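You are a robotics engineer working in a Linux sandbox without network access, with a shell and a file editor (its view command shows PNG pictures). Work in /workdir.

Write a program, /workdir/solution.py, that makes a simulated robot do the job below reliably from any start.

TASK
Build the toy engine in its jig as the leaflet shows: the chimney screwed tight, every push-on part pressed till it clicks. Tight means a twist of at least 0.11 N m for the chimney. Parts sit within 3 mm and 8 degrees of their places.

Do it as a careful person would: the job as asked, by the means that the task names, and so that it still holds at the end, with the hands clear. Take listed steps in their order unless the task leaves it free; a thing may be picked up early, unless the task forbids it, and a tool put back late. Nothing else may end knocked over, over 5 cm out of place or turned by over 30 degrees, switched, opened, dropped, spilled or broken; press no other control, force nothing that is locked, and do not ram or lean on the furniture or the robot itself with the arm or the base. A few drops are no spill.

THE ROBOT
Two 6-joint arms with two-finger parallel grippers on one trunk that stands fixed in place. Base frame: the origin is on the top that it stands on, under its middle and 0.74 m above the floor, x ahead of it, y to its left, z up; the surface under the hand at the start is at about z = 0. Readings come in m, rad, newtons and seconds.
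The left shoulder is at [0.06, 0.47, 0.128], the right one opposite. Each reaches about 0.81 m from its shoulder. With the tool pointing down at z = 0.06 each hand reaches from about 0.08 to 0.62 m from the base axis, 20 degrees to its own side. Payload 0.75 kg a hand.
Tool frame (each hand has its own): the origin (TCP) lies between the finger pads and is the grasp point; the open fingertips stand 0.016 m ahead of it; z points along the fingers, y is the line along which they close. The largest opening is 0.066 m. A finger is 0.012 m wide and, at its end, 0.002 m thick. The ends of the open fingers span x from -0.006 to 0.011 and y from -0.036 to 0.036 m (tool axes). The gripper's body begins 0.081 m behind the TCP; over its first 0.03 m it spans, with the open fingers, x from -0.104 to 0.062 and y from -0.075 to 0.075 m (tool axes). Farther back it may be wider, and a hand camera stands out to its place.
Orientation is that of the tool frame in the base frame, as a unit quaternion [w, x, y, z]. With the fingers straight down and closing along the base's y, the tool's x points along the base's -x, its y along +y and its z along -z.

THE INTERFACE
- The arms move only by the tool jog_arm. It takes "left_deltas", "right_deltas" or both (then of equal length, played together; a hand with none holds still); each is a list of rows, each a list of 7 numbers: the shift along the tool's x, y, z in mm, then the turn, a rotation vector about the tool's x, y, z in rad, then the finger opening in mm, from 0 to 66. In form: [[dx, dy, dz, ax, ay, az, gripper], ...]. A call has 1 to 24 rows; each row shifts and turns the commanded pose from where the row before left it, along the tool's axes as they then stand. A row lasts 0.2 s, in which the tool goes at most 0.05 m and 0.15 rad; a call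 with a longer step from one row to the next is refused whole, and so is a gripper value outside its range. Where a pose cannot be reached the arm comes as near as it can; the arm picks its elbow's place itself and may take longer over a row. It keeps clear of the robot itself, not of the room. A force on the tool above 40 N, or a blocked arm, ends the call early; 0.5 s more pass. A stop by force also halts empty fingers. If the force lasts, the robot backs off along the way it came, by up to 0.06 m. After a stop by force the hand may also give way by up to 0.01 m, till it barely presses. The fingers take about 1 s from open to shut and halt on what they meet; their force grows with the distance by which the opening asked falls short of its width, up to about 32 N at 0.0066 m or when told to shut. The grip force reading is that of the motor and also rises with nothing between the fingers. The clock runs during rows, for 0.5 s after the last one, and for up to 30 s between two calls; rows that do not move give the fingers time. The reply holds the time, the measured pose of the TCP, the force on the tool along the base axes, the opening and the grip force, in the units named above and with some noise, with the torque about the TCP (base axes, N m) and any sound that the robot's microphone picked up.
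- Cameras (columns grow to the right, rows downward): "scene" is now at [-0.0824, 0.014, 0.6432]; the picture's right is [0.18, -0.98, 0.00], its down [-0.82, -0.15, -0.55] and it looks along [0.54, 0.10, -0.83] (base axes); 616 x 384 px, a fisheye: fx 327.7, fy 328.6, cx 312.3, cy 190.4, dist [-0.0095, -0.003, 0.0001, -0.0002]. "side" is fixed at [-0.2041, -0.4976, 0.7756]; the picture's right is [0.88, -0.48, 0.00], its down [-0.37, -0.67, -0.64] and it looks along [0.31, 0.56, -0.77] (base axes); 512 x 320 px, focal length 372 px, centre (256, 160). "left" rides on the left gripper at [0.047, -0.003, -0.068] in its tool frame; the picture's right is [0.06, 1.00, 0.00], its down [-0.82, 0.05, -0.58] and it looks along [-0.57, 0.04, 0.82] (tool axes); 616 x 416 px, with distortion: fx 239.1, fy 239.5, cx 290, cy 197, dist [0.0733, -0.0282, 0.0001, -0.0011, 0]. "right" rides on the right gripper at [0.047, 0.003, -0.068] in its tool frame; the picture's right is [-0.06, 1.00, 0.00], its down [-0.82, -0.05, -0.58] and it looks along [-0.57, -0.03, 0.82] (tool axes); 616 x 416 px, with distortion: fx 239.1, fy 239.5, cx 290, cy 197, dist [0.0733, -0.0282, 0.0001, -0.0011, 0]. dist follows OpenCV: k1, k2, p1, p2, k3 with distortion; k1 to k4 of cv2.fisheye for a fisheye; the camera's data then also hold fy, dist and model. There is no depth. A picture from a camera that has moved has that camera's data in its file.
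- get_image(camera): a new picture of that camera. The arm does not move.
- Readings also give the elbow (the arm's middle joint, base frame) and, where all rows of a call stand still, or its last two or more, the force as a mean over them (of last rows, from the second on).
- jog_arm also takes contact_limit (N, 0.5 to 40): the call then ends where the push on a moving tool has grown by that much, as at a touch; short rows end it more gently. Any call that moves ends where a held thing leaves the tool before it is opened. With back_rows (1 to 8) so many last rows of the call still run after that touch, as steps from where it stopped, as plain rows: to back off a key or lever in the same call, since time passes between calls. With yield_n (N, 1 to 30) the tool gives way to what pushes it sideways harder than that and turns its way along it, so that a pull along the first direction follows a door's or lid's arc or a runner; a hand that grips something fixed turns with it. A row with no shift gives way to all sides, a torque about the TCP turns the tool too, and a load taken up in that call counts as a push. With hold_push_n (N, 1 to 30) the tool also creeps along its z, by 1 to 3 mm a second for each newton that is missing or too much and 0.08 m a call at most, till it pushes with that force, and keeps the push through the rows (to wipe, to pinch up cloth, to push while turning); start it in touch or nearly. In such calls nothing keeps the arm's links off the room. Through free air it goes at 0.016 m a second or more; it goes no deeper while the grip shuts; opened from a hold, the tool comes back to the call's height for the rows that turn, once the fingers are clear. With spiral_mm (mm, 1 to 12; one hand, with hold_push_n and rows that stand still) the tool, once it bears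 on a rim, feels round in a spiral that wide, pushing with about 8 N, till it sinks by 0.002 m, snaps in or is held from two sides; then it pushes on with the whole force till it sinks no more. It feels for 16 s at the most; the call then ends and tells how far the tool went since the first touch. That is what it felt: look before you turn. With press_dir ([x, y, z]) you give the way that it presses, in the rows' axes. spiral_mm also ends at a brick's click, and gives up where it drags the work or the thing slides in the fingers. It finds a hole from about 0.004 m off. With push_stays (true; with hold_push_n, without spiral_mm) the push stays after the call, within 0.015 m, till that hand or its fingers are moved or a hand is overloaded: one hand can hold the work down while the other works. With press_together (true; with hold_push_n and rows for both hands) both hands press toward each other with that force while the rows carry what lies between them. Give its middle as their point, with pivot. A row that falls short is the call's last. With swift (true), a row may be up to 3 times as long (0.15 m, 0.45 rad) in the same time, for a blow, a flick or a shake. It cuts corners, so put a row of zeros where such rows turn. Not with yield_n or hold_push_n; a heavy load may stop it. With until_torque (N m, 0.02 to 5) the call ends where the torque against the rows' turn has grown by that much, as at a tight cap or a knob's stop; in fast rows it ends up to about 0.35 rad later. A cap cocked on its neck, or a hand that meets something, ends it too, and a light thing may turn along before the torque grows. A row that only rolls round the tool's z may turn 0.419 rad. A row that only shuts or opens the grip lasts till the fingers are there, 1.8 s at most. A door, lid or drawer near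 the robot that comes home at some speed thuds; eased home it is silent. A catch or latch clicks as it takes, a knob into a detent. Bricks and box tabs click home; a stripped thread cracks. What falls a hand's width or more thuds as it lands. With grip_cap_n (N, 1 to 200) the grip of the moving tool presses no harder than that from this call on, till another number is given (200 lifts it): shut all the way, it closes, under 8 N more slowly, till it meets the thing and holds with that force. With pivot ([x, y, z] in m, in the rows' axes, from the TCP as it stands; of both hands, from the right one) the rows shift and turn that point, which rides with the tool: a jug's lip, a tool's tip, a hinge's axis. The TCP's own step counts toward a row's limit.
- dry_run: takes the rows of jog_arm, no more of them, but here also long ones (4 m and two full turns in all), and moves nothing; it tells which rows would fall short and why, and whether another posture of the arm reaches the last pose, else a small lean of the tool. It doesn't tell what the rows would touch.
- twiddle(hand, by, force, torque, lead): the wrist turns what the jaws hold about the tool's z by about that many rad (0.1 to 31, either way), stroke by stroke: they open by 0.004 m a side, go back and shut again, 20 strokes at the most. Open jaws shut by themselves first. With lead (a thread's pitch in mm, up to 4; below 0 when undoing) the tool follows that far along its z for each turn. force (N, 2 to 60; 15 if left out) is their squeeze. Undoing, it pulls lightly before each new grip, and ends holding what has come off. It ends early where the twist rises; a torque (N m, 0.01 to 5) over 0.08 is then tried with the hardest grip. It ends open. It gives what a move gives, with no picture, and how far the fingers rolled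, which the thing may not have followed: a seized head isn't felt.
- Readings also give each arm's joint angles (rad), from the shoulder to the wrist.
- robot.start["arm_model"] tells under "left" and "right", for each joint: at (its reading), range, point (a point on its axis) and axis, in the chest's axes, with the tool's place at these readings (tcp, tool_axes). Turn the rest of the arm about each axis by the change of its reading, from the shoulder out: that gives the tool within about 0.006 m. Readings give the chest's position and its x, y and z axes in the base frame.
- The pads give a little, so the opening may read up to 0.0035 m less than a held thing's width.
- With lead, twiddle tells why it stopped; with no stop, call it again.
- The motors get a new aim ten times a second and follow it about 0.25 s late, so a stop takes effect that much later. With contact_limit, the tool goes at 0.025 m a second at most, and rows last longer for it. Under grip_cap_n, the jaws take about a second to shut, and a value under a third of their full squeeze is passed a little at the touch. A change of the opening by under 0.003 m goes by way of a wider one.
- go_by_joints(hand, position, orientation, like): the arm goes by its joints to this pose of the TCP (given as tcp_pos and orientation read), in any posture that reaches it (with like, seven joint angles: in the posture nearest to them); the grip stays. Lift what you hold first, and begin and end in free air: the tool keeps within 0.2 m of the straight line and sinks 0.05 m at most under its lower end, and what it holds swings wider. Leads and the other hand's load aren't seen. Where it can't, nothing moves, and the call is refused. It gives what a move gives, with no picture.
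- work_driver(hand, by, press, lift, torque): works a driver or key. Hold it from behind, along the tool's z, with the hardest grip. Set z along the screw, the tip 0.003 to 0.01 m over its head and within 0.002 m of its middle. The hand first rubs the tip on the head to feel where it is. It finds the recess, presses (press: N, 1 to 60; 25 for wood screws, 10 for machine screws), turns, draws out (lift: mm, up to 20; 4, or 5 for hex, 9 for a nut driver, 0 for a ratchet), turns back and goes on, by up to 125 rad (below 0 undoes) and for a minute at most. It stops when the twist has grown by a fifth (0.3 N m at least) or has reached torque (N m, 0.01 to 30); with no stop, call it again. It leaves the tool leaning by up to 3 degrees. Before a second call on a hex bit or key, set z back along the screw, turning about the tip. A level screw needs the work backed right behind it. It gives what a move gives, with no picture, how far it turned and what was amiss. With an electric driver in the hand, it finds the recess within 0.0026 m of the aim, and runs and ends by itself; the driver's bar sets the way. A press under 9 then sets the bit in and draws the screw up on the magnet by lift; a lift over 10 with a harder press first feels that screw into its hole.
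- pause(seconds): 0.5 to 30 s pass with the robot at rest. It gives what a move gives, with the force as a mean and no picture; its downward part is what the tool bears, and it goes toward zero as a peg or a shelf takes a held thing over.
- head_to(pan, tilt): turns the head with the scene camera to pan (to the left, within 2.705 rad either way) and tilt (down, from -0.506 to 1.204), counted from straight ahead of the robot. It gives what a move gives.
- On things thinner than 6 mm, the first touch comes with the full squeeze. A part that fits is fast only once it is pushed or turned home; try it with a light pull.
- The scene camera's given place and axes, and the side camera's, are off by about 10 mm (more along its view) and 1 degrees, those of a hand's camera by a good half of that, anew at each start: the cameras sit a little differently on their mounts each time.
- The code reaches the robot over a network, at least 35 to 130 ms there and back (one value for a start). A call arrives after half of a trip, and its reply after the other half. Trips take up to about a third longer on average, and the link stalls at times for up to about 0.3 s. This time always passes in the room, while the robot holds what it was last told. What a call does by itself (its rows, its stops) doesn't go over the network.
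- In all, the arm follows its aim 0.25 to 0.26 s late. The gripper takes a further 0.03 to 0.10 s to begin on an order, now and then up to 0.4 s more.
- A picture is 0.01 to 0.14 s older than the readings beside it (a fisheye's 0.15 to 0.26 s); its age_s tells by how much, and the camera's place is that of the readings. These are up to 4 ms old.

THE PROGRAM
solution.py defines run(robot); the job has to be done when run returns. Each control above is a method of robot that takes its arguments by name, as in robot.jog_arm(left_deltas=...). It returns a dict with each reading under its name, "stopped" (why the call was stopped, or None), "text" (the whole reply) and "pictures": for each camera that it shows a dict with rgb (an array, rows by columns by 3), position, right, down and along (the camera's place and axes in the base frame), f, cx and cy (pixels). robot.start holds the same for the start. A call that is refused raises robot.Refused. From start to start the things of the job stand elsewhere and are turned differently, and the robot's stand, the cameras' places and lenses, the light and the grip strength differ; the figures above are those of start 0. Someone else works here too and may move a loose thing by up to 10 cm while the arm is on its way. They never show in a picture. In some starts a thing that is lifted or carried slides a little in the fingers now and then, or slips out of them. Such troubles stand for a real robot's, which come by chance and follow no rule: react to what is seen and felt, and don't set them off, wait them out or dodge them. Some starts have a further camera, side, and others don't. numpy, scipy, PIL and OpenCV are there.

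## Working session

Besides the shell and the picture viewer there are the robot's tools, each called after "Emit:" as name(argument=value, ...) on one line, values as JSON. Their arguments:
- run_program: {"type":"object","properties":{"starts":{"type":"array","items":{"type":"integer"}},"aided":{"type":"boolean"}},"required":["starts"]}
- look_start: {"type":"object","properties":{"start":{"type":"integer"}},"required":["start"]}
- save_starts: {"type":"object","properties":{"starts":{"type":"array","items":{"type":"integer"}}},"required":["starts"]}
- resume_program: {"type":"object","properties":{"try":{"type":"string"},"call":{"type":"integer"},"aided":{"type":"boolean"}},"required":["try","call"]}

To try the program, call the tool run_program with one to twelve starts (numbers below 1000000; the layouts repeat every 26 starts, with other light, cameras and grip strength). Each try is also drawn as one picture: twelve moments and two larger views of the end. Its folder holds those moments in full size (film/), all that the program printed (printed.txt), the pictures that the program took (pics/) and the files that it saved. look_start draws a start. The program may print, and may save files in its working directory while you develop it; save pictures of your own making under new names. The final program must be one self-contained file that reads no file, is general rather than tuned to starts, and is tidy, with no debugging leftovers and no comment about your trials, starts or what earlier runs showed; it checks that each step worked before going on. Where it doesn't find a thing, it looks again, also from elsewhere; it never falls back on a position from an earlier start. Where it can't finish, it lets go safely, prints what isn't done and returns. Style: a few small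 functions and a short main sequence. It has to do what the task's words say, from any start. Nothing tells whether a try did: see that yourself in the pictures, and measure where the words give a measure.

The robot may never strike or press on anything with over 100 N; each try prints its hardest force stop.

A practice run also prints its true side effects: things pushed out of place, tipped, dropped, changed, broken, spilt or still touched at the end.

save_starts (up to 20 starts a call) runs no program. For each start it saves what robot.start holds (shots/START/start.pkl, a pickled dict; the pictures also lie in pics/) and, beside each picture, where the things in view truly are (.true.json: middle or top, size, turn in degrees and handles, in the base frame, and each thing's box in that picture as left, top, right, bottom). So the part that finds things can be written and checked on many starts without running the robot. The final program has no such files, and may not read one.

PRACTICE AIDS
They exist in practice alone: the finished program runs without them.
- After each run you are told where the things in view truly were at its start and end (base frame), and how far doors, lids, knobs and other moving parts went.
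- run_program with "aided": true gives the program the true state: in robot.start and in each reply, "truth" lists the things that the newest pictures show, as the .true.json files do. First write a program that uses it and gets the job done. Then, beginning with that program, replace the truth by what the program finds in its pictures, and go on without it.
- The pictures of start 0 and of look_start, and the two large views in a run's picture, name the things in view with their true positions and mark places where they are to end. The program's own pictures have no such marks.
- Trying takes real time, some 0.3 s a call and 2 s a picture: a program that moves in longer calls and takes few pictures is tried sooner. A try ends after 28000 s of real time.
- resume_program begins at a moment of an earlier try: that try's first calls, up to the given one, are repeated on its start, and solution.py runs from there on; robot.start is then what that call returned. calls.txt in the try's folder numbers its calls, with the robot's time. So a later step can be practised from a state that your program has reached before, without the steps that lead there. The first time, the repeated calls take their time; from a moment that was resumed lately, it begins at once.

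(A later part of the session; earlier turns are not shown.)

```bash
cd /workdir; cat src/a_geometry.py src/b_parts.py
```

```text
from collections import namedtuple

import cv2
import numpy as np
from scipy.spatial import ConvexHull
from scipy.spatial.transform import Rotation

DEG = np.pi / 180
X, Y, Z = np.eye(3)


# ---------------------------------------------------------------- poses (4 x 4, mm and rad)

def pose(shift=(0, 0, 0), turn=(0, 0, 0)):
    T = np.eye(4)
    T[:3, :3] = cv2.Rodrigues(np.array(turn, float))[0]
    T[:3, 3] = shift
    return T


def flat(x, y, z=0.0, yaw=0.0):
    return pose((x, y, z), (0, 0, yaw))


def framed(metres, x, y, z):
    """The pose of a frame that the robot gives by its origin and axes."""
    return pose(np.array(metres) * 1000, Rotation.from_matrix(np.c_[x, y, z]).as_rotvec())


def step(six):
    return pose(six[:3], six[3:])


def unstep(T):
    return np.r_[T[:3, 3], Rotation.from_matrix(T[:3, :3]).as_rotvec()]


def inv(T):
    return np.linalg.inv(T)


def gap(A, B):
    """The shift and turn, along the outer axes, that take pose A to pose B."""
    return np.r_[B[:3, 3] - A[:3, 3], Rotation.from_matrix(B[:3, :3] @ A[:3, :3].T).as_rotvec()]


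def between(A, B, mm, rad):
    """Evenly spaced poses on the straight way from A to B, no farther apart than this."""
    way = gap(A, B)
    count = int(np.ceil(max(norm(way[:3]) / mm, norm(way[3:]) / rad, 1e-9)))
    return [pose(A[:3, 3] + share * way[:3], share * way[3:]) @ pose(turn=unstep(A)[3:])
            for share in np.arange(1, count + 1) / count]


def carry(T, points):
    return np.asarray(points) @ T[:3, :3].T + T[:3, 3]


def yaw_of(T):
    return np.arctan2(T[1, 0], T[0, 0])


def wrap(angle):
    return (angle + np.pi) % (2 * np.pi) - np.pi


def norm(v):
    return np.linalg.norm(v, axis=-1)


def unit(v):
    return v / (norm(v)[..., None] + 1e-12)


def adjoint(T):
    """Takes a small step in the frame T to the same step in the frame that T is given in."""
    R = T[:3, :3]
    return np.block([[R, np.cross(T[:3, 3], R.T).T], [np.zeros((3, 3)), R]])


def spread(mm, degrees):
    """Covariance of a small step with these deviations along and about the three axes."""
    return np.diag(np.r_[np.broadcast_to(mm, 3), np.broadcast_to(degrees, 3) * DEG] ** 2)


# ---------------------------------------------------------------- shapes: unions of convex solids

def box(colour, x, y, z):
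    return colour, np.array([(a, b, c) for a in x for b in y for c in z], float)


def prism(colour, axis, outline, ends):
    """A convex outline in the other two axes, drawn out along the given one."""
    return colour, np.array([np.insert(np.array(p, float), axis, e) for e in ends for p in outline])


def lathe(colour, axis, middle, *rings, sides=32):
    """A convex solid of revolution from rings given as (radius, place along the axis)."""
    turn = np.arange(sides) * 2 * np.pi / sides
    circle = np.c_[np.cos(turn), np.sin(turn)]
    return colour, np.vstack([np.insert(middle + r * circle, axis, at, axis=1) for r, at in rings])


def mirrored(axis, *solids):
    flip = 1 - 2 * np.eye(3)[axis]
    return [*solids, *[(colour, points * flip) for colour, points in solids]]


class Shape:
    """Convex solids, with sample points along the edges that may show in a picture."""

    def __init__(self, solids, pitch=1.5):
        self.solids, rows, first = [], [], 0
        for colour, points in solids:
            hull = ConvexHull(points)
            middle = (points.min(0) + points.max(0)) / 2
            planes = np.unique(hull.equations.round(5), axis=0)
            self.solids.append((colour, planes, middle, norm(points - middle).max()))
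            for i, (corners, beside) in enumerate(zip(hull.simplices, hull.neighbors)):
                for k, j in enumerate(beside):
                    faces = hull.equations[[i, j], :3]
                    if j > i and faces[0] @ faces[1] < 0.9999:
                        a, b = corners[k - 1], corners[k - 2]
                        count = max(1, round(norm(points[a] - points[b]) / pitch))
                        rows += [(first + a, first + b, (n + 0.5) / count, *faces.ravel()) for n in range(count)]
            first += len(points)
        rows = np.array(rows)
        self.corners = np.vstack([points for _, points in solids])
        self.ends, self.share = rows[:, :2].astype(int), rows[:, 2:3]
        a, b = self.corners[self.ends.T]
        self.points, self.along = a + self.share * (b - a), unit(b - a)
        self.faces = rows[:, 3:].reshape(-1, 2, 3)
        self.sharp = (self.faces[:, 0] * self.faces[:, 1]).sum(1) < np.cos(33 * DEG)

    def facing(self, eye):
        """Indices of the samples on creases that face the eye, or on the outline seen from it."""
        front = (np.einsum('nfk,nk->nf', self.faces, eye - self.points) > 0).sum(1)
        return np.flatnonzero((front == 1) | ((front == 2) & self.sharp))


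def cast(things, rays):
    """Range, colour and normal of what each ray from the camera meets first among (shape, pose) things."""
    reach, colours, normals = np.full(len(rays), 1e4), np.zeros((len(rays), 3)), np.zeros((len(rays), 3))
    for shape, T in things:
        eye, local = inv(T)[:3, 3], rays @ T[:3, :3]
        for colour, planes, middle, radius in shape.solids:
            near = np.flatnonzero(norm(middle - eye) ** 2 - np.maximum(local @ (middle - eye), 0) ** 2 < radius ** 2)
            if len(near):
                slope = local[near] @ planes[:, :3].T
                t = -(planes[:, :3] @ eye + planes[:, 3]) / np.where(slope == 0, 1e-12, slope)
                entries = np.where(slope < 0, t, -1e9)
                entry = entries.max(1)
                hit = (entry > 0) & (entry < np.where(slope >= 0, t, 1e9).min(1)) & (entry < reach[near])
                reach[near[hit]], colours[near[hit]] = entry[hit], colour
                normals[near[hit]] = planes[entries[hit].argmax(1), :3] @ T[:3, :3].T
    return reach, colours, normals


def clearance(points, things):
    """How far the nearest of these points lies outside all (shape, pose) things, up to 30 mm."""
    least = 30.0
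    for shape, T in things:
        local = carry(inv(T), points)
        local = local[((local > shape.corners.min(0) - least) & (local < shape.corners.max(0) + least)).all(1)]
        for _, planes, _, _ in shape.solids if len(local) else ():
            least = min(least, (local @ planes[:, :3].T + planes[:, 3]).max(1).min())
    return least


# ---------------------------------------------------------------- the things (x to the engine's front, z up)

TABLE, WOOD, WHITE, STEEL = (105, 138, 168), (222, 200, 135), (235, 232, 230), (145, 145, 145)
GREY, BLACK, DARK = (115, 115, 115), (55, 55, 58), (30, 30, 30)
RED, GREEN, BLUE, YELLOW, BRASS = (215, 55, 55), (55, 145, 70), (35, 70, 150), (235, 190, 50), (190, 150, 50)


def bevelled(colour, x, y, z, bevel):
    """A box with all its edges cut off."""
    corners = box(colour, x, y, z)[1]
    inward = bevel * np.sign(corners.mean(0) - corners)
    return colour, np.vstack([corners + inward * (1 - axis) for axis in np.eye(3)])


def jig():
    def wall(inner, outer):
        return [(inner, 5.3), (outer, 5.3), (outer, 30.7), (inner + 1.9, 30.7), (inner, 27.1)]
    return [box(WOOD, (-109.7, 109.7), (-41.7, 41.7), (0, 5.3)), box(WOOD, (-85.6, 85.6), (-18.7, 18.7), (5.3, 21.4)),
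            prism(RED, 2, [(96.5, -9.1), (96.5, 9.1), (107.7, 0)], (5.3, 5.4)),
            prism(WOOD, 1, wall(85.6, 94), (-27, 27)), *mirrored(1, prism(WOOD, 1, wall(85.6, 94) * np.array([-1, 1]), (5, 27))),
            *mirrored(0, *mirrored(1, prism(WOOD, 0, wall(20.6, 27), (72, 85.6)),
                                   lathe(STEEL, 2, (101.9, 34), (3.6, 5.3), (3.6, 5.9), sides=16)))]


def rack():
    return [box(WOOD, (-84.7, 84.7), (-33.8, 33.8), (0, 4.2)),
            *mirrored(0, lathe(STEEL, 2, (77.9, 0), (3.6, 4.2), (3.6, 5), sides=16))]


def chassis():
    ends = [-82.6, *[axle + side for axle in (-40, 4, 48) for side in (-2.5, 2.5)], 82.6]
    flanks = [prism(GREY, 1, [(a, 5), (b, 5), (b, 14.9), (b - 2.6 * (b < 82), 19.9), (a + 2.6 * (a > -82), 19.9), (a, 14.9)],
                    (17.6, 20)) for a, b in zip(ends[::2], ends[1::2])]
    return [box(GREY, (-85, 82.6), (-20, 20), (0, 2.4)), box(GREY, (-85, -82.6), (-20, 20), (2.4, 19.9)),
            box(RED, (82.6, 85), (-20, 20), (0, 19.9)), box(GREY, (-98, -95), (-3, 3), (4.8, 10.8)),
            box(GREY, (-80, -54), (-10, 10), (2.4, 8.3)), box(GREY, (-53.5, -51.8), (-9, 9), (2.4, 12.5)),
            box(GREY, (-82.5, -80.6), (-9, 9), (2.4, 15.9)), box(GREY, (-25.4, -23.7), (-6.5, 6.5), (2.4, 23)),
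            box(RED, (30.3, 31.7), (-6.5, 6.5), (22, 23)), box(BLACK, (30.3, 31.7), (-6.5, 6.5), (2.4, 22)),
            box(BRASS, (28.4, 30.3), (-3.5, 3.5), (13.9, 20.5)),
            *[box(GREY, x, (-7.5, 7.5), (2.4, 10.8)) for x in ((-18.6, -12.2), (18.1, 24.5))],
            *[box(GREY, x, (-10.5, 10.5), (2.4, 12.3)) for x in ((52.3, 53.8), (77.6, 79.1))],
            *mirrored(1, *flanks, box(GREY, (-82.6, 82.6), (17.6, 20), (2.4, 5)),
                      box(GREY, (-80, -74.5), (10.6, 12.6), (2.4, 17.5)), box(GREY, (56.7, 74.7), (11.9, 13.4), (2.4, 12.3)),
                      *[box(GREY, x, (7.6, 9.8), (2.4, 19.6)) for x in ((-18.6, -12.2), (18.1, 24.5))])]


def wheelset(colour):
    return [lathe(STEEL, 1, (0, 0), (2, -21.3), (2, 21.3), sides=12),
            *mirrored(1, lathe(colour, 1, (0, 0), (17.3, 22.5), (17.3, 28.4)), lathe(colour, 1, (0, 0), (18.9, 21.3), (18.9, 22.5)))]


def motor():
    outline = [(a * y, 7.5 + b * z) for y, z in ((9.6, 2.3), (6.5, 7.4)) for a in (-1, 1) for b in (-1, 1)]
    return [prism(RED, 0, outline, (-23, -18.8)), prism(STEEL, 0, outline, (-18.8, 1.6)),
            lathe(WHITE, 0, (0, 7.5), (2.6, 9.5), (2.6, 24), sides=16)]


def footplate():
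    def pad(back, front, half):
        return RED, np.vstack([box(RED, (back + d, front - d), (d - half, half - d), [z])[1] for z, d in ((16.6, 0), (21.9, 1.4))])
    return [box(RED, (-84.8, 84.8), (-28.9, 28.9), (14.6, 16.6)), box(RED, (-81, 82), (-12.5, 12.5), (0, 14.6)),
            pad(-81.2, -64.1, 19.8), pad(-54.7, -23.1, 21.7), lathe(STEEL, 2, (55.8, 0), (2.9, 16.6), (2.9, 68.5), sides=16),
            lathe(RED, 2, (-2, 0), (2.4, 16.6), (2.4, 23.8), sides=16), lathe(RED, 2, (78.3, 0), (2.1, 16.6), (2.1, 21.7), sides=16)]


def boiler():
    return [lathe(GREEN, 0, (0, 22.8), (18, -44), (18, 17.5)), lathe(BLACK, 0, (0, 22.8), (18, 17.5), (18, 43.3)),
            box(GREEN, (-44, 43), (-11.7, 11.7), (0, 10.3)),
            *[lathe(BRASS, 0, (0, 22.8), (18.2, x - 1), (18.2, x + 1)) for x in (-39.1, -20.2, 8.7)],
            lathe(GREEN, 2, (-7.2, 0), (9.5, 30), (9.5, 41.8)), lathe(GREEN, 2, (-7.2, 0), (2.7, 41.8), (2.7, 48.7), sides=16),
            lathe(BLACK, 2, (28.7, 0), (9.8, 30), (9.8, 41.8)), lathe(DARK, 2, (28.7, 0), (3.7, 41), (3.7, 41.82), sides=16)]


def cab():
    return [*[wall for z in ((0, 22.7), (37, 43.8)) for wall in (*mirrored(0, box(BLUE, (16.6, 19), (-25, 25), z)),
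                                                                 *mirrored(1, box(BLUE, (-16.6, 16.6), (22.6, 25), z)))],
            *mirrored(0, *mirrored(1, box(BLUE, (16.6, 19), (17.1, 25), (22.7, 37)), box(BLUE, (12.1, 16.6), (22.6, 25), (22.7, 37))))]


def roof():
    arch = [(27.5 * s, 14.3 - 5.7 * s * s) for s in np.linspace(-1, 1, 11)]
    return [prism(WHITE, 0, [(-27.5, 6.3), (27.5, 6.3), *arch], (-20.5, 20.5)), box(WHITE, (-15, 15), (-20.5, 20.5), (0, 6.3))]


def finger():
    tip, root = box(DARK, (-2.8, 7.3), (0.1, 1.3), [16])[1], box(DARK, (-12.4, 18.3), (0.1, 26), [-40])[1]
    return [(DARK, np.vstack([tip, root])), box(DARK, (-14, 19), (0, 60), (-65, -38))]


SHAPES = {name: Shape(solids) for name, solids in {
    'jig': jig(), 'rack': rack(), 'chassis': chassis(), 'motor': motor(), 'footplate': footplate(), 'boiler': boiler(),
    'cab': cab(), 'roof': roof(), 'wheelset': wheelset(RED),
    'geared wheelset': [*wheelset(BLACK), lathe(WHITE, 1, (0, 0), (5.1, -2.9), (5.1, 2.9), sides=16)],
    'weight': [bevelled(GREY, (-11, 11), (-11, 11), (0, 22), 1)],
    'cell': [lathe(GREEN, 0, (0, 7), (7, -25), (7, 13)), lathe(STEEL, 0, (0, 7), (7, 13), (7, 23.8))],
    'chimney': [lathe(BLACK, 2, (0, 0), (10, 0), (10, 20.3)), lathe(BLACK, 2, (0, 0), (10, 20.3), (11.5, 24.7), (11.5, 28.9)),
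                lathe(DARK, 2, (0, 0), (8, 28), (8, 28.92))],
    'dome': [lathe(YELLOW, 2, (0, 0), (9.4, 0), (9.4, 10.8), (8, 14.9), (5, 17.2), (0.5, 18))],
    'headlamp': [bevelled(WHITE, (-5.5, 5.5), (-7, 7), (0, 18), 0.8), lathe(YELLOW, 0, (0, 11.2), (4.3, 5.2), (4.3, 6.3), sides=16)],
    'bunker': [*mirrored(0, box(YELLOW, (9.1, 11.4), (-23, 23), (0, 23.7))), box(DARK, (-9.1, 9.1), (-20.6, 20.6), (8, 21.2)),
               *mirrored(1, box(YELLOW, (-9.1, 9.1), (20.6, 23), (0, 23.7)))],
    'leaflet': [prism(WHITE, 0, [(-96.5, 0), (37.5, 265), (96.5, 0)], (-210, 210))],
    'post': [lathe(GREY, 2, (0, 0), (54, 0), (54, 50), sides=16), lathe(GREY, 2, (0, 0), (30, 50), (30, 600), sides=16)],
    'finger': finger(), 'other finger': mirrored(1, *finger())[2:]}.items()}


# How each part goes on: its seat (x, z) in the chassis, where the tool holds it (x, z), its width there,
# and how high over its seat it may first touch.
Part = namedtuple('Part', 'name seat hold width entry')
DECK = 29.6
PARTS = [Part('chassis', (0, 0), (0, 20), 40, 10),
         Part('geared wheelset', (-40, 8), (0, 6), 57, 31),
         Part('wheelset', (4, 8), (0, 6), 57, 31),
         Part('wheelset', (48, 8), (0, 6), 57, 31),
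         Part('motor', (-56.5, 8.3), (-9, 19), 19.5, 10),
         Part('weight', (65.7, 2.4), (0, 27.5), 22, 11),
         Part('cell', (2.8, 10.8), (0, 18.5), 14, 13),
         Part('footplate', (0, DECK - 16.6), (26, 25), 58, 12),
         Part('boiler', (27.1, DECK), (0, 31), 36, 53),
         Part('chimney', (55.8, DECK + 41.8), (0, 24), 20, 11),
         Part('dome', (19.9, DECK + 41.8), (0, 18.5), 19, 8),
         Part('headlamp', (78.3, DECK), (2, 20), 14, 7),
         Part('bunker', (-72.6, DECK), (0, 23), 46, 7),
         Part('cab', (-38.9, DECK), (0, 30), 50, 7),
         Part('roof', (-38.9, DECK + 37.5), (0, 19), 55, 7)]
BED = 21.4
```

```bash
cd /workdir; cat src/c_vision.py src/d_arm.py
```

```text
# ---------------------------------------------------------------- fitting shapes to pictures

def tint(rgb):
    """Two shares of hue that shading hardly changes, and a little of the brightness."""
    r, g, b = np.moveaxis(np.asarray(rgb, np.float32), -1, 0)
    total = r + g + b + 30
    return np.stack([(r - g) / total, ((r + g) / 2 - b) / total, 0.1 * np.log(np.maximum(total, 10))], -1)


def likeness(tints, colour):
    """How much each tint looks like the colour, be it shaded or blurred into the table's: from 0 to 1."""
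    seen, expected = (tints - tint(TABLE)) * (1, 1, 1.5), (tint(colour) - tint(TABLE)) * (1, 1, 1.5)
    size = norm(expected)
    if size == 0:
        return np.exp(-0.5 * norm(seen / (0.025, 0.035, 0.07)) ** 2)
    share = np.clip(seen @ expected / size ** 2, np.clip(0.85 - 0.65 * size, 0.45, 1), 1.4)[..., None]
    slack = 0.02 + 0.12 * share * size
    return np.exp(-0.5 * norm((seen - share * expected) / (slack * (1, 1, 1.2))) ** 2)


def balanced(rgb):
    """The picture with its brightness and colour cast set so that the table has its usual colour."""
    few = rgb[::4, ::4]
    for _ in range(2):
        table = norm((tint(few) - tint(TABLE))[..., :2]) < 0.055
        if table.mean() > 0.02:
            gain = (TABLE / np.percentile(few[table], 60, axis=0)).astype(np.float32)
            rgb, few = rgb * gain, few * gain
    return rgb


def sample(image, pixels):
    pixels = pixels.astype(np.float32)
    return cv2.remap(image, pixels[..., 0], pixels[..., 1], cv2.INTER_LINEAR, borderMode=cv2.BORDER_REPLICATE)


class View:
    """A picture with its lens. Points are given in the camera's frame."""

    def __init__(self, picture):
        self.rgb = balanced(picture['rgb'].astype(np.float32))
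        self.size = np.array(self.rgb.shape[1::-1])
        self.focal = np.array([picture['f'], picture.get('fy', picture['f'])])
        self.centre = np.array([picture['cx'], picture['cy']]) + PIXEL_ORIGIN
        self.dist = np.array(picture.get('dist', np.zeros(5)), float)
        self.fisheye = picture.get('model') == 'fisheye'
        self.given = framed(*(picture[key] for key in ('position', 'right', 'down', 'along')))
        self.pose, self.fingers = self.given, []

    def project(self, points):
        depth = np.maximum(points[..., 2], 1e-3)
        x, y = points[..., 0] / depth, points[..., 1] / depth
        square, k = x * x + y * y, self.dist
        if self.fisheye:
            radius = np.sqrt(square) + 1e-9
            angle = np.arctan(radius)
            scale = angle * np.polyval([*k[3::-1], 1], angle ** 2) / radius
            u, v = x * scale, y * scale
        else:
            square = np.minimum(square, 3.0)
            scale = 1 + k[0] * square + k[1] * square ** 2
            u = x * scale + 2 * k[2] * x * y + k[3] * (square + 2 * x * x)
            v = y * scale + 2 * k[3] * x * y + k[2] * (square + 2 * y * y)
        return np.stack([u, v], -1) * self.focal + self.centre

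    def shows(self, points, margin=4):
        pixels = self.project(points)
        return (points[..., 2] > 10) & ((pixels > margin) & (pixels < self.size - 1 - margin)).all(-1)


class Edges:
    """The visible edge samples of a rigid group of (shape, pose in the group) at the pose T before the camera."""

    def __init__(self, view, group, T, others=(), most=700):
        found = []
        for member, (shape, inside) in enumerate(group):
            index = shape.facing(inv(T @ inside)[:3, 3])
            found.append(np.c_[carry(inside, shape.points[index]), shape.along[index] @ inside[:3, :3].T,
                               np.full(len(index), member), index])
        found = np.vstack(found)
        found = found[view.shows(carry(T, found[:, :3]))]
        found = found[np.random.default_rng(0).permutation(len(found))[:3 * most]]
        points = carry(T, found[:, :3])
        rays, along = unit(points), found[:, 3:6] @ T[:3, :3].T
        aside = unit(np.cross(rays, along)) * 1.5 / view.focal[0]
        things = [(shape, T @ inside) for shape, inside in group] + list(others)
        met = cast(things, unit(np.vstack([rays, rays - aside, rays + aside])))
        reach, colours, normals = (a.reshape(3, len(rays), *a.shape[1:]) for a in met)
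        colours[reach > 9e3] = TABLE
        change = tint(colours[2]) - tint(colours[1])
        real = (norm(change) > 0.01) | (norm(normals[2] - normals[1]) > 0.5) | (abs(reach[2] - reach[1]) > 4)
        clear = (reach[0] > norm(points) - 0.4) & (reach[1:].min(0) > norm(points) - 5)
        keep = np.flatnonzero(real & clear & (norm(np.cross(rays, along)) > 0.2))[:most]
        self.view, self.points, self.along = view, found[keep, :3], found[keep, 3:6]
        self.member, self.index = found[keep, 6:].astype(int).T
        self.change, self.sides = change[keep], colours[1:, keep]
        self.place(T)

    def place(self, T):
        """Works out each sample's pixel, its normal there and how a small step of the group moves it."""
        points = carry(T, self.points)
        self.pixels = self.view.project(points)
        slopes = np.stack([self.view.project(points + 0.01 * axis) - self.pixels for axis in T[:3, :3].T], -1) / 0.01
        tangent = unit(np.einsum('nij,nj->ni', slopes, self.along))
        self.normal = np.c_[-tangent[:, 1], tangent[:, 0]]
        self.flow = np.concatenate([slopes, np.cross(self.points[:, None], slopes)], -1)
        self.slope = np.einsum('ni,nij->nj', self.normal, self.flow)

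    def agreement(self, before, after):
        """How well a change of colour across each edge agrees with the expected one, from 0 to 1."""
        size = norm(self.change)[:, None]
        agreed = np.einsum('nkc,nc->nk', tint(after) - tint(before), self.change) / (0.25 * size ** 2 + 1e-9)
        return np.where(size > 0.03, np.clip(agreed, 0, 1), 1)

    def match(self, width):
        """For each sample, how far along its normal the picture's edge lies (pixels), and how clear it is."""
        steps = np.arange(-np.ceil(2.5 * width) - 2, np.ceil(2.5 * width) + 2.1, 0.5)
        line = self.pixels[:, None] + steps[:, None] * self.normal[:, None]
        tangent = self.normal[:, None, ::-1] * (1, -1)
        colour = sum(sample(self.view.rgb, line + t * tangent) for t in (-1.3, 0, 1.3)) / 3
        jump = norm(colour[:, 4:-2] - colour[:, 2:-4]) + 0.5 * norm(colour[:, 5:-1] - colour[:, 1:-5])
        contrast = jump / (colour[:, 3:-3].sum(-1) / 3 + 40) * self.agreement(colour[:, :-6], colour[:, 6:])
        left, middle, right = jump[:, :-2], jump[:, 1:-1], jump[:, 2:]
        clearness = ((middle >= left) & (middle > right)) * (contrast ** 2 / (contrast ** 2 + 0.2 ** 2))[:, 1:-1]
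        best = np.arange(len(line)), (clearness * np.exp(-0.5 * (steps[4:-4] / width) ** 2)).argmax(1)
        fine = 0.25 * (right - left)[best] / np.maximum((2 * middle - left - right)[best], 1e-6)
        return steps[4:-4][best[1]] + np.clip(fine, -0.25, 0.25), clearness[best]

    def score(self, moves, blur):
        """How well the picture, blurred, shows these edges after each of many small steps of the group."""
        few = slice(0, 250)
        pixels = self.pixels[few, None] + np.einsum('nij,kj->nki', self.flow[few], moves)
        image = cv2.GaussianBlur(tint(self.view.rgb), (0, 0), 0.7 * blur)
        aside = blur * self.normal[few, None]
        seen = sample(image, pixels + aside) - sample(image, pixels - aside)
        size = norm(self.change[few])[:, None]
        agreed = np.einsum('nkc,nc->nk', seen, self.change[few]) / (size ** 2 + 1e-9)
        return np.where(size > 0.03, np.tanh(2 * agreed), 0.4 * np.tanh(norm(seen) / 0.03)).mean(0)


def search(edges, doubt):
    """The small step of the group, within the covariance doubt, after which its edges show best."""
    random = np.random.default_rng(1)
    root = np.linalg.cholesky(doubt)
    moves = 1.3 * random.standard_normal((1500, 6))
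    gain, axes = np.linalg.eigh(root.T @ edges.slope.T @ edges.slope @ root / len(edges.slope))
    for blur in (3.0, 3.0, 2.0, 1.5, 1.0):
        merit = edges.score(moves @ root.T, blur) - 0.004 * (moves ** 2).sum(1)
        best = moves[np.argsort(-merit)[:30]]
        jitter = np.minimum(0.5 * blur / np.sqrt(gain + 1e-9), 0.4) * random.standard_normal((570, 6)) @ axes.T
        moves = np.vstack([best, np.repeat(best, 19, 0) + jitter])
    return root @ best[0]


class Fit:
    """The pose of a group before the camera, from a guess with the covariance doubt in the group's frame."""

    def __init__(self, view, group, guess, doubt, others=(), wide=True):
        self.pose, self.quality, self.count, self.doubt = guess, 0.0, 0, doubt
        self.sureness, firm = np.zeros((6, 6)), np.linalg.inv(doubt)
        edges = Edges(view, group, guess, others)
        if len(edges.points) >= 15 and wide:
            self.pose = guess @ step(search(edges, doubt))
        for widths in ((3, 2.5, 2), (1.5, 1.2, 1, 1)):
            edges = Edges(view, group, self.pose, others)
            if len(edges.points) < 15:
                return
            for width in widths:
                edges.place(self.pose)
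                offset, clearness = edges.match(width)
                move, off_guess = np.zeros(6), unstep(inv(guess) @ self.pose)
                for _ in range(4):
                    miss = offset - edges.slope @ move
                    weight = clearness / (1 + (miss / (0.5 * width)) ** 2) ** 2
                    self.sureness = (edges.slope.T * weight) @ edges.slope / EDGE_NOISE ** 2
                    pull = edges.slope.T @ (weight * offset) / EDGE_NOISE ** 2
                    move = np.linalg.solve(self.sureness + firm, pull - firm @ off_guess)
                self.pose = self.pose @ step(move)
        self.edges, self.hits, self.count = edges, clearness * np.exp(-0.5 * miss ** 2), len(miss)
        self.telling = np.where(norm(edges.change) > 0.03, 1, 0.2)
        self.quality = np.average(self.hits, weights=self.telling)
        self.doubt = np.linalg.inv(self.sureness + firm)


def footprint(group):
    """Points on the top of a group with their colours, and points round it at its foot and at its top."""
    corners = np.vstack([carry(T, shape.corners) for shape, T in group])
    eye, random = np.array([0, 0, 5000.0]), np.random.default_rng(0)
    rays = unit(random.uniform(corners.min(0) + 1, corners.max(0) - 1, (2000, 3)) - eye)
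    reach, colours, _ = cast([(shape, pose(-eye) @ T) for shape, T in group], rays)
    top, colours = (eye + rays * reach[:, None])[reach < 9e3], colours[reach < 9e3]
    rarity = (colours[:, None] == colours).all(-1).sum(1) ** -0.5
    chosen = random.choice(len(top), 64, replace=False, p=rarity / rarity.sum())
    top, colours = top[chosen], colours[chosen]
    outline = cv2.convexHull(corners[:, :2].astype(np.float32))[:, 0]
    outline = np.vstack([outline, outline[:1]])
    run = np.r_[0, np.cumsum(norm(np.diff(outline, axis=0)))]
    rim = np.column_stack([np.interp(np.linspace(0, run[-1], 32, endpoint=False), run, axis) for axis in outline.T])
    rim += 5 * unit(np.roll(rim, -1, 0) - np.roll(rim, 1, 0))[:, ::-1] * (1, -1)
    heights = top[norm(rim[:, None] - top[:, :2]).argmin(1), 2]
    return top, colours, np.vstack([np.c_[rim, 0 * heights], np.c_[rim, heights]])


def spot(view, group, middle, radius, count=3):
    """The likeliest (merit, pose) pairs of a group that stands on the table within radius of middle."""
    top, colours, rim = footprint(group)
    palette, which = np.unique(colours, axis=0, return_inverse=True)
    tints, camera = tint(view.rgb), inv(view.pose)
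    maps = np.stack([likeness(tints, colour) for colour in [*palette, TABLE]])
    points, which = np.vstack([top, rim]), np.r_[which.ravel(), np.full(len(rim), len(palette))]

    def merit(tries):
        feet = carry(camera, tries * (1, 1, 0))
        ahead, left, up = ((view.project(feet + 30 * axis) - view.project(feet - 30 * axis)) / 60 for axis in camera[:3, :3].T)
        cos, sin = np.cos(tries[:, 2:]), np.sin(tries[:, 2:])
        pixels = view.project(feet)[:, None] + points @ np.stack([cos * ahead + sin * left, cos * left - sin * ahead, up], 1)
        columns, rows = (pixels + 0.5).astype(int).clip(0, view.size - 1).T
        seen = maps[which[:, None], rows, columns]
        return seen[:len(top)].mean(0) * np.maximum(*np.split(seen[len(top):], 2)).mean(0)

    def leaders(tries, count):
        merits, best = merit(tries), []
        for _ in range(count):
            best.append(merits.argmax())
            merits[norm(tries[:, :2] - tries[best[-1], :2]) < 10 + 0.4 * size] = -1
        return tries[best]

    random, size = np.random.default_rng(0), norm(rim[:, :2]).max()
    tries = random.uniform(-1, 1, (int(radius ** 2), 3)) * (radius, radius, np.pi) + (*middle[:2], 0)
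    centres = carry(camera, tries * (1, 1, 0) + np.median(top[:, 2]) * Z)
    columns, rows = view.project(centres).astype(int).clip(0, view.size - 1).T
    window = int(2.5 * size * view.focal[0] / view.pose[2, 3])
    likely = (cv2.blur(maps[:-1].max(0), (5, 5)) > 0.3) & (cv2.blur(maps[-1], (window, window)) > 0.25)
    tries = tries[view.shows(centres) & likely[rows, columns]][:6000]
    if not len(tries):
        return []
    for stride in (0.2, 0.12, 0.07, 0.04, 0.02):
        tries = leaders(tries, 12)
        jitter = random.standard_normal((60, 1, 3)) * stride * (size + 5, size + 5, 2)
        jitter[::4, :, 2] += np.pi / 2 * random.integers(1, 4, (15, 1))
        tries = np.vstack([tries, *(tries + jitter)])
    tries = leaders(tries, count)
    return [(worth, flat(x, y, 0, yaw)) for worth, (x, y, yaw) in zip(merit(tries), tries)]


# ---------------------------------------------------------------- the arms

JOINTS = [0, 1, 3, 4, 5, 6]
TRAIL = np.array([3.5, 15, 10, 5, 6, 5]) / 1000  # how far friction keeps each joint behind its aim (rad)
STIFFNESS = np.array([80, 80, 80, 10, 10, 10])  # N m / rad
FINGERS_DOWN = pose(turn=np.pi * Y)


class Arm:
    """One arm. Its true joint angles are the read ones plus offsets; all poses asked of it are true ones."""

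    def __init__(self, robot, side):
        start, model = robot.start, robot.start['arm_model'][side]
        chest = framed(start['chest position'], *start['chest axes'])
        self.robot, self.side, self.opening = robot, side, 66.0
        self.axes = unit(np.array(model['axis'])[JOINTS] @ chest[:3, :3].T)
        self.pivots = carry(chest, np.array(model['point'])[JOINTS] * 1000)
        self.rest, self.limits = np.array(model['at'])[JOINTS], np.array(model['range'])[JOINTS]
        self.rest_tool = chest @ framed(model['tcp'], *model['tool_axes'])
        self.given_mount = inv(self.rest_tool) @ View(start['pictures'][side]).given
        self.mount, self.offsets = self.given_mount, np.zeros(6)
        self.note(start)
        self.aim = self.joints

    def chain(self, joints):
        """The tool's pose at these joint angles, and how each joint moves it."""
        T, axes, pivots = np.eye(4), [], []
        for axis, pivot, angle in zip(self.axes, self.pivots, joints - self.rest):
            axes.append(T[:3, :3] @ axis)
            pivots.append(carry(T, pivot))
            T = T @ pose(pivot, axis * angle) @ pose(-pivot)
        T = T @ self.rest_tool
        return T, np.c_[np.cross(axes, T[:3, 3] - pivots), axes].T

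    def solve(self, target, joints):
        """The joint angles near these that give the pose, or None."""
        for _ in range(25):
            T, slopes = self.chain(joints)
            change = np.linalg.lstsq(slopes, gap(T, target), rcond=None)[0]
            joints = joints + change / max(1, abs(change).max() / 0.4)
            if abs(change).max() < 1e-4:
                return joints
        return None

    def note(self, reply):
        w, *xyz = reply[self.side + '_orientation']
        read = pose(np.array(reply[self.side + '_tcp_pos']) * 1000, Rotation.from_quat([*xyz, w]).as_rotvec())
        self.joints = self.solve(read, np.array(reply[self.side + '_joint angles'])[JOINTS])
        self.gap = reply[self.side + '_finger_gap'] * 1000
        self.force = np.array(reply[self.side + '_wrist_force'])
        self.reply = reply

    @property
    def tool(self):
        return self.chain(self.joints + self.offsets)[0]

    def look(self):
        """A new picture, with the pose of the camera that took it."""
        view = View(self.robot.get_image(camera=self.side)['pictures'][self.side])
        view.joints = self.joints = self.solve(view.given @ inv(self.given_mount), self.joints)
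        view.pose, view.fingers = self.tool @ self.mount, fingers(self.gap, inv(self.mount))
        return view

    def send(self, aims, **options):
        """Plays these aims (read joint angles); tells whether nothing stopped it."""
        poses = [self.chain(self.aim)[0]]
        for aim in aims:
            poses += between(poses[-1], self.chain(aim)[0], 48, 0.145)
        rows = [[*unstep(inv(a) @ b).tolist(), float(self.opening)] for a, b in zip(poses, poses[1:])]
        for first in range(0, len(rows), 24):
            self.note(self.robot.jog_arm(**{self.side + '_deltas': rows[first:first + 24]}, **options))
            if self.reply['stopped']:
                self.aim = self.joints
                return False
        self.aim = aims[-1]
        return True

    def route(self, targets, pace=35):
        """Read joint angles along straight lines through these poses, or None where one is out of reach."""
        T, joints, way = self.tool, self.joints + self.offsets, []
        for target in targets:
            for T in between(T, target, pace, pace / 300):
                joints = self.solve(T, joints)
                if joints is None or ((joints - self.offsets)[:, None] * (1, -1) < self.limits * (1, -1) + 0.02).any():
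                    return None
                way.append(joints - self.offsets)
        return way

    def go(self, *targets, pace=35):
        """Moves through these poses, each joint's aim leading it by as much as it trails."""
        way = self.route(targets, pace)
        if way is None:
            return False
        moves = np.diff([self.joints, *way], axis=0)
        sense = np.clip(np.where(abs(moves) > 0.0015, moves, way - self.joints) / 0.0015, -1, 1)
        lead = sense * np.clip(sense * (self.aim - self.joints), TRAIL, 2 * TRAIL if pace < 10 else TRAIL)
        done = self.send(list(way + lead))
        if done and pace >= 10:
            self.aim = np.where(abs(moves[-1]) > 0.01, self.joints + lead[-1], self.aim)
        return done

    def ease(self, target, within=(0.5, 0.5, 1), tries=4):
        """Creeps to a pose nearby till it is within so many mm; tells whether it got there."""
        for _ in range(tries):
            if (abs(gap(self.tool, target)) < np.r_[within, [0.4 * DEG] * 3]).all():
                return True
            self.go(target, pace=4)
        return (abs(gap(self.tool, target)[:3]) < 3 * np.array(within)).all()

    def grip(self, opening):
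        self.opening = opening
        self.send([self.aim] * 3)

    def push(self, force, rows=4):
        """Bears down with this force (N) and none sideways, by aiming the soft joints beyond where they are."""
        torque = self.chain(self.joints + self.offsets)[1][2] * -force / 1000
        aim = self.joints + torque / STIFFNESS + TRAIL * np.clip(torque, -1, 1)
        return self.send(list(np.linspace(self.aim, aim, rows + 1)[1:]))
```

```bash
cd /workdir; cat src/e_calibration.py src/f_cell.py src/g_work.py dev/load.py dev/hooks.py dev/show.py
```

```text
# ---------------------------------------------------------------- calibration

JOINT_ERRORS = np.array([0.7, 0.5, 0.7, 2, 2, 2.5]) * DEG


def alone(name, T=np.eye(4)):
    return [(SHAPES[name], T)]


def fingers(gap_mm, T=np.eye(4)):
    return alone('finger', T @ flat(0, gap_mm / 2)) + alone('other finger', T @ flat(0, -gap_mm / 2))


def seen_from(view, things):
    """Things given in the base frame, and the fingers of a hand's camera, as they lie before the camera."""
    return [(shape, inv(view.pose) @ T) for shape, T in things] + view.fingers


def tool_doubt(view, T, mm, degrees):
    """What an error of the camera's pose by this much does to a thing at T, in the thing's frame."""
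    A = adjoint(inv(T) @ view.pose)
    return A @ spread(mm, degrees) @ A.T


def calibrate(arms, jig, sightings):
    """Sets the arms' joint offsets and camera mounts that explain the sightings best; gives the jig's pose.

    A sighting is an arm, its read joint angles (None for its own fingers), a fitted pose and that pose's doubt.
    """
    usual = np.r_[30, 30, 1, 0.002, 0.002, 0.1, np.tile(np.r_[JOINT_ERRORS, [5] * 3, [0.6 * DEG] * 3], len(arms))]
    errors = np.zeros(len(usual))
    for round_ in range(8):
        rows, misses = [np.diag(1 / usual)], [errors / usual]
        for arm, joints, seen, doubt in sightings:
            own, slopes = 6 + 12 * arms.index(arm), np.zeros((6, len(usual)))
            T = arm.given_mount @ step(errors[own + 6:own + 12]) @ seen
            slopes[:, own + 6:own + 12] = adjoint(inv(seen))
            if joints is not None:
                tool, by_joint = arm.chain(joints + errors[own:own + 6])
                slopes[:, :6] = -np.eye(6)
                slopes[:, own:own + 6] = adjoint(inv(T) @ pose(turn=-unstep(tool)[3:])) @ by_joint
                T = inv(jig @ step(errors[:6])) @ tool @ T
            scale = inv(np.linalg.cholesky(doubt))
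            if round_ > 2:
                scale /= np.sqrt(1 + (norm(scale @ unstep(T)) / 4) ** 2)
            rows.append(scale @ slopes)
            misses.append(scale @ unstep(T))
        errors -= np.linalg.lstsq(np.vstack(rows), np.concatenate(misses), rcond=None)[0]
    for arm, own in zip(arms, errors[6:].reshape(-1, 12)):
        arm.offsets, arm.mount = own[:6], arm.given_mount @ step(own[6:])
    return jig @ step(errors[:6])


# ---------------------------------------------------------------- the work place

def raised(T, height):
    return flat(0, 0, height) @ T


def placed(group, T):
    return [(shape, T @ inside) for shape, inside in group]


def seat_of(part):
    return flat(part.seat[0], 0, part.seat[1])


BODY = np.vstack([Shape([solid], 14).points for solid in (
    box(DARK, (-24, 24), (-75, 75), (-111, -81)), box(DARK, (-125, -20), (-22, 22), (-150, -95)),
    box(DARK, (20, 62), (-14, 14), (-90, -60)), box(DARK, (-40, 40), (-40, 40), (-230, -111)))])
FINGER = Shape(finger()[:1], 4).points


def hand_points(opening):
    return np.vstack([BODY, FINGER + (0, opening / 2, 0), FINGER * (1, -1, 1) - (0, opening / 2, 0)])


class Cell:
    """The robot, and what it knows of the things round it."""

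    def __init__(self, robot):
        self.robot, self.arms = robot, [Arm(robot, 'left'), Arm(robot, 'right')]
        self.jig = self.engine = None
        self.fixtures, self.loose, self.built = alone('post'), {}, []

    def others(self, part=None):
        """All things that stand about but this part."""
        loose = [(SHAPES[other.name], T) for other, T in self.loose.items() if other != part]
        return self.fixtures + loose + (placed(self.built, self.engine) if self.built else [])

    def travel(self, arm, target, load=()):
        """Goes up, across and down to a pose, by the lowest way that is clear of everything."""
        points = np.vstack([hand_points(max(arm.opening, arm.gap)), *[carry(T, shape.points[::7]) for shape, T in load]])
        start, ways = arm.tool, []
        for height in (0, 100, 130, 160, 190, 230):
            first, last = (raised(T, max(height - T[2, 3], 0)) for T in (start, target))
            middle = between(first, last, 1e9, 1e9)[0] @ step(unstep(inv(last) @ first) / 2)
            for x, y in (middle[:2, 3], (self.jig[0, 3], first[1, 3]), (self.jig[0, 3], last[1, 3])):
                corner = flat(x - middle[0, 3], y - middle[1, 3]) @ middle
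                across = between(first, corner, 12, 0.1) + between(corner, last, 12, 0.1)
                room = clearance(np.vstack([carry(T, points) for T in across]), self.others())
                ways.append((height / 40 + norm(corner[:3, 3] - middle[:3, 3]) / 100 - min(room, 12), [first, corner, last, target]))
        for _, way in sorted(ways, key=lambda pair: pair[0]):
            if arm.route(way) is not None:
                return arm.go(*way)
        return False

    def park(self, arm):
        side = np.sign(arm.pivots[0, 1])
        return flat(230, 430 * side, 260, -90 * DEG * side) @ FINGERS_DOWN


def viewpoint(arm, point, distance, yaw=0, pitch=0, roll=0):
    """A tool pose from which the hand's camera sees a point between the fingers (angles in degrees)."""
    side = np.sign(arm.pivots[0, 1])
    T = flat(0, 0, 0, (yaw - 90) * side * DEG) @ pose(turn=-pitch * DEG * Y) @ pose(turn=-roll * side * DEG * X) @ FINGERS_DOWN
    T[:3, 3] = point - T[:3, :3] @ (arm.mount[:3, 3] + distance * unit(np.array([-0.42, 0, 0.9])))
    return T


def learn_arm(cell, arm, first_guess, sightings):
    """Looks at the jig from many sides to learn where the hand and its camera truly are."""
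    good = 0
    for angles in ((270, 0, 0, 0), (250, 30, 8, 0), (250, -30, 8, 0), (280, 0, 25, 0), (220, 0, -18, 0),
                   (220, 0, 0, 18), (220, 0, 0, -14), (170, 0, 0, 0)):
        if not arm.go(viewpoint(arm, cell.jig[:3, 3], *angles)):
            continue
        view = arm.look()
        guess, doubt = cell.jig, tool_doubt(view, cell.jig, 4, 2 if good < 3 else 1)
        if not good:
            for _, found in spot(view, alone('jig'), cell.jig[:3, 3], 70, 1):
                guess = found @ flat(0, 0, 0, np.pi * (found[:2, 0] @ guess[:2, 0] < 0))
            doubt = spread((8, 8, 12), (3, 3, 4))
        fit = Fit(view, alone('jig'), inv(view.pose) @ guess, doubt, view.fingers)
        if fit.quality > 0.6:
            good += 1
            sightings.append((arm, view.joints, fit.pose, 2 * fit.doubt + tool_doubt(view, cell.jig, 0.7, 0.15)))
            if good > 4:
                fit = Fit(view, fingers(66), inv(arm.mount), tool_doubt(view, arm.tool, 2, 0.3))
                sightings += [(arm, None, fit.pose, 9 * fit.doubt + spread(0.3, 0.3))] * bool(fit.quality > 0.5)
            cell.jig = calibrate(cell.arms, first_guess, sightings)
    return good > 4


# ---------------------------------------------------------------- picking and placing

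def grasp_for(cell, arm, part):
    """The tool's pose in the part's frame."""
    yaw = 0 if cell.engine[1, 0] * arm.pivots[0, 1] < 0 else np.pi
    return flat(part.hold[0], 0, part.hold[1], yaw) @ FINGERS_DOWN @ flat(-2.3, 0)


def pick(cell, arm, part):
    """Picks the part up; gives its pose in the tool's frame, or None."""
    group, where = alone(part.name), cell.loose.pop(part)
    grasp = grasp_for(cell, arm, part)
    top = group[0][0].corners[:, 2].max() if part.name != 'footplate' else 22
    arm.opening = min(66, part.width + 12)
    cell.travel(arm, raised(where @ grasp, 70))
    for doubt, height in ((spread((6, 6, 1.5), (0.5, 0.5, 6)), top - part.hold[1] + 16 + 8), (spread((2, 2, 1), (0.4, 0.4, 2)), 0)):
        view = arm.look()
        fit = Fit(view, group, inv(view.pose) @ where, doubt, seen_from(view, cell.others()))
        if fit.quality < 0.35:
            return None
        where = view.pose @ fit.pose
        where = flat(*where[:3, 3], yaw_of(where))
        arm.go(raised(where @ grasp, height + 2), pace=12)
        arm.ease(raised(where @ grasp, height), (1, 1, 1))
    held = inv(arm.tool) @ where
    arm.grip(0)
    view = arm.look()
    fit = Fit(view, group, inv(view.pose) @ where, spread((1, 1.5, 0.7), (0.5, 0.5, 1.5)), seen_from(view, cell.others()))
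    say('gripped', arm.gap, six(inv(grasp) @ inv(held)), six(inv(grasp) @ inv(arm.mount @ fit.pose)))
    return arm.mount @ fit.pose


def sight(cell, arm, part, held, loose=1.0):
    """One picture of the held part and the engine; gives the part's pose in the tool's frame."""
    view, group = arm.look(), alone(part.name)
    fit = Fit(view, group, inv(arm.mount) @ held, spread((loose, 0.3, 0.5 * loose), (0.3, loose, 0.3)),
              seen_from(view, cell.others()), wide=loose > 0.5)
    base = cell.built or alone('jig', flat(0, 0, -BED))
    others = seen_from(view, cell.fixtures if cell.built else []) + placed(group, fit.pose)
    seen = Fit(view, base, inv(view.pose) @ cell.engine, tool_doubt(view, cell.engine, 1.5 * loose, 0.25), others, wide=loose > 0.5)
    say('sight', part.name, 'held %.2f' % fit.quality, six(inv(held) @ arm.mount @ fit.pose), 'engine %.2f' % seen.quality, six(inv(cell.engine) @ view.pose @ seen.pose))
    cell.engine = view.pose @ seen.pose
    return arm.mount @ fit.pose


def line_up(cell, arm, part, held):
    cell.travel(arm, raised(cell.engine @ seat_of(part), part.entry + 15) @ inv(held), alone(part.name, held))
    for round_ in range(4):
        held = sight(cell, arm, part, held, 1.0 if round_ == 0 else 0.4)
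        target = cell.engine @ raised(seat_of(part), part.entry + 3) @ inv(held)
        say(' miss', six(inv(target) @ arm.tool))
        if round_ and norm(gap(arm.tool, target)[:2]) < 0.7:
            break
        arm.ease(target)
    return held
# loads the sources as one namespace
import sys,pickle,json,os,glob,time
os.environ["OMP_NUM_THREADS"]="1";os.environ["OPENBLAS_NUM_THREADS"]="1"
sys.path[:0]=['/workdir/dev']
TABLE=(105,138,168);PIXEL_ORIGIN=0.0; EDGE_NOISE=1.5
for _f in sorted(glob.glob('/workdir/src/*.py')): exec(compile(open(_f).read(),_f,'exec'))
cv2.setNumThreads(1)
np.set_printoptions(precision=2,suppress=True,linewidth=200)
from sheet import sheet,lab
TRUE={'engine chassis':'chassis','geared wheelset':'geared wheelset','plain wheelset':'wheelset','engine motor':'motor','ballast weight':'weight','green boiler':'boiler','green cell':'cell','red footplate':'footplate','chimney':'chimney','yellow dome':'dome','headlamp':'headlamp','blue cab':'cab','cab roof':'roof','coal bunker':'bunker','engine leaflet':'leaflet'}
def truth_poses(tr):
    out={}
    for t in (tr['things'] if isinstance(tr,dict) else tr):
        n=TRUE.get(t['name'])
        if n:
            c=np.array(t['centre'])*1000; T=flat(c[0],c[1],c[2] if 'wheel' in n else c[2]-t['size'][2]*500,t['yaw']*DEG)
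            out[n]=T@flat(6.5,0) if n=='chassis' else T
    return out
def overlay(view,edges_list,s=2,crop=None,gamma=1):
    im=(255*(view.rgb.clip(0,255)/255)**gamma).astype(np.uint8)[:,:,::-1]
    im=cv2.resize(im,None,fx=s,fy=s,interpolation=cv2.INTER_CUBIC)
    for e in edges_list:
        if len(e.points)==0: continue
        off,cl=e.match(1.0)
        for p,o,c in zip(e.pixels,off,cl):
            col=(0,255,0) if abs(o)<.8 and c>.3 else (255,0,255)
            q=((p+.5)*s-.5).round().astype(int); cv2.rectangle(im,tuple(q),tuple(q+(s>2.5)),col,-1)
    if crop is not None: x0,x1,y0,y1=(np.array(crop)*s).astype(int); im=im[y0:y1,x0:x1]
    return im
def six(T): u=unstep(T); return np.r_[u[:3],u[3:]/DEG].round(2)
class Fake:
    def __init__(s,start): s.start=start
    def get_image(s,camera): return {'pictures':{camera:s.pic}}
def replay(arm,e):
    arm.note(e['read']); arm.robot.pic=e['pic']; return arm.look()
# dev-only: logging, overlays, checkpoints
LOG=open('log.txt','a'); CALLS=[0]; PICS=[]
def say(*a): print('[%d]'%CALLS[0],*[np.round(x,2) if isinstance(x,(float,np.floating)) else x for x in a],file=LOG,flush=True)
class Counting:
    def __init__(s,r): s.r=r; s.start=r.start; s.Refused=r.Refused; s.last=None
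    def __getattr__(s,n):
        def call(**k):
            CALLS[0]+=1; r=getattr(s.r,n)(**k); s.last=r
            extra=[l for l in r.get('text','').split('\n') if l.split(':')[0] not in r and l.strip()] if n!='get_image' else []
            if extra or r.get('stopped'): say('  >>',n,r.get('stopped'),extra)
            return r
        return call
_View=View.__init__; _Fit=Fit.__init__
def _vinit(s,p): _View(s,p); s.call=CALLS[0]; s.picture=p; s.fits=[]; PICS.append(s)
def _finit(s,view,group,*a,**k): _Fit(s,view,group,*a,**k); view.fits.append((s,group))
View.__init__=_vinit; Fit.__init__=_finit
NAME={id(v):k for k,v in SHAPES.items()}
def pack(g): return [(NAME.get(id(s),'?'),T) for s,T in g]
def unpack(g): return [(SHAPES[n],T) for n,T in g]
def dump():
    out=[dict(call=v.call,pic=v.picture,pose=v.pose,fingers=pack(v.fingers),fits=[dict(group=pack(g),pose=f.pose,quality=f.quality,pixels=getattr(getattr(f,'edges',0),'pixels',None),hits=getattr(f,'hits',None)) for f,g in v.fits]) for v in PICS]
    pickle.dump(out,open('views.pkl','wb'))
def checkpoint(cell,tag,**extra):
    st={k:(pack(v) if k in('fixtures','built') else {tuple(p):T for p,T in v.items()} if k=='loose' else v) for k,v in vars(cell).items() if k not in('robot','arms')}
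    st['arms']=[{k:v for k,v in vars(a).items() if k not in('robot','reply')} for a in cell.arms]
    pickle.dump((CALLS[0],st,extra),open('ck_%d.pkl'%CALLS[0],'wb')); say('CHECKPOINT',tag)
def restore(robot,path):
    CALLS[0],st,extra=pickle.load(open('/workdir/runs/'+path,'rb')); cell=Cell.__new__(Cell); cell.robot=robot; cell.arms=[]
    for d in st.pop('arms'): a=Arm.__new__(Arm); vars(a).update(d); a.robot=robot; cell.arms.append(a)
    by={(p.name,round(p.seat[0]/20)):p for p in PARTS}
    for k,v in st.items(): setattr(cell,k,unpack(v) if k in('fixtures','built') else {by[p[0],round(p[1][0]/20)]:T for p,T in v.items()} if k=='loose' else v)
    return cell,extra
# usage: show.py run call[,call..] [scale] [x0,x1,y0,y1] [cols]  -> pics/t.png
exec(open('/workdir/dev/load.py').read())
V=pickle.load(open(glob.glob('/workdir/runs/%s*/views.pkl'%sys.argv[1])[0],'rb'))
if len(sys.argv)<3:
    for v in V: print(v['call'],[(f['group'][0][0],round(float(f['quality']),2)) for f in v['fits']])
    sys.exit()
s=float(sys.argv[3]) if len(sys.argv)>3 else 2; crop=[int(x) for x in sys.argv[4].split(',')] if len(sys.argv)>4 else [130,470,20,300]; ims=[]
for c in sys.argv[2].split(','):
    raw=c.endswith('r'); v=[v for v in V if v['call']==int(c.rstrip('r'))][-1]; im=overlay(View(v['pic']),[],s,None,.75).copy()
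    for f in v['fits']*(not raw):
        if f['pixels'] is not None:
            for p,h in zip(f['pixels'],f['hits']):
                q=((p+.5)*s-.5).round().astype(int); cv2.rectangle(im,tuple(q),tuple(q+(s>1.9)),(0,255,0) if h>.3 else (255,0,255),-1)
    x0,x1,y0,y1=(np.array(crop)*s).astype(int); t=np.zeros((y1-y0,x1-x0,3),np.uint8); im=im[y0:y1,x0:x1]; t[:im.shape[0],:im.shape[1]]=im
    ims.append(lab(t,c+' '+' '.join('%.2f'%f['quality'] for f in v['fits'][-3:])))
sheet(ims,'/workdir/pics/t.png',int(sys.argv[5]) if len(sys.argv)>5 else min(2,len(ims)))
```

```bash
cd /workdir; python dev/show.py 012; cat runs/012_start5/calls.txt | head -50; ls runs/012_start5; cat runs/012_start5/printed.txt | tail
```

```text
0 []
0 []
4 []
6 [('jig', 0.52)]
8 [('jig', 0.74)]
10 [('jig', 0.74)]
12 [('jig', 0.68)]
14 [('jig', 0.76)]
16 [('jig', 0.75), ('finger', 0.45)]
18 [('jig', 0.75), ('finger', 0.45)]
20 [('jig', 0.77), ('finger', 0.58)]
23 [('jig', 0.83)]
25 [('jig', 0.82)]
27 [('jig', 0.82)]
29 [('jig', 0.78)]
31 [('jig', 0.83), ('finger', 0.56)]
33 [('jig', 0.85), ('finger', 0.56)]
35 [('jig', 0.85), ('finger', 0.56)]
37 [('jig', 0.86), ('finger', 0.62)]
1 4.3 s jog_arm
2 8.6 s jog_arm
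3 9.8 s head_to
4 9.9 s get_image
5 12.9 s jog_arm
6 13.0 s get_image
7 15.4 s jog_arm
8 15.5 s get_image
9 18.9 s jog_arm
10 19.0 s get_image
11 21.3 s jog_arm
12 21.3 s get_image
13 24.0 s jog_arm
14 24.0 s get_image
15 25.9 s jog_arm
16 26.0 s get_image
17 28.6 s jog_arm
18 28.6 s get_image
19 30.8 s jog_arm
20 30.8 s get_image
21 35.6 s jog_arm
22 38.4 s jog_arm
23 38.4 s get_image
24 40.9 s jog_arm
25 40.9 s get_image
26 43.8 s jog_arm
27 43.8 s get_image
28 46.5 s jog_arm
29 46.5 s get_image
30 49.3 s jog_arm
31 49.4 s get_image
32 51.8 s jog_arm
33 51.9 s get_image
34 54.2 s jog_arm
35 54.3 s get_image
36 56.3 s jog_arm
37 56.4 s get_image
calls.txt
film
film.png
log.txt
pics
printed.txt
solution.py
views.pkl
  File "<frozen runpy>", line 88, in _run_code
  File "solution.py", line 4, in run
    try: main(robot)
         ~~~~^^^^^^^
  File "solution.py", line 14, in main
    cell.engine=raised(cell.jig,BED); cell.fixtures+=alone('jig',cell.jig)+alone('rack',flat(140,260,0,-90*DEG))+alone('leaflet',T['leaflet'])
                                                                                                                                 ~^^^^^^^^^^^
KeyError: 'leaflet'
```

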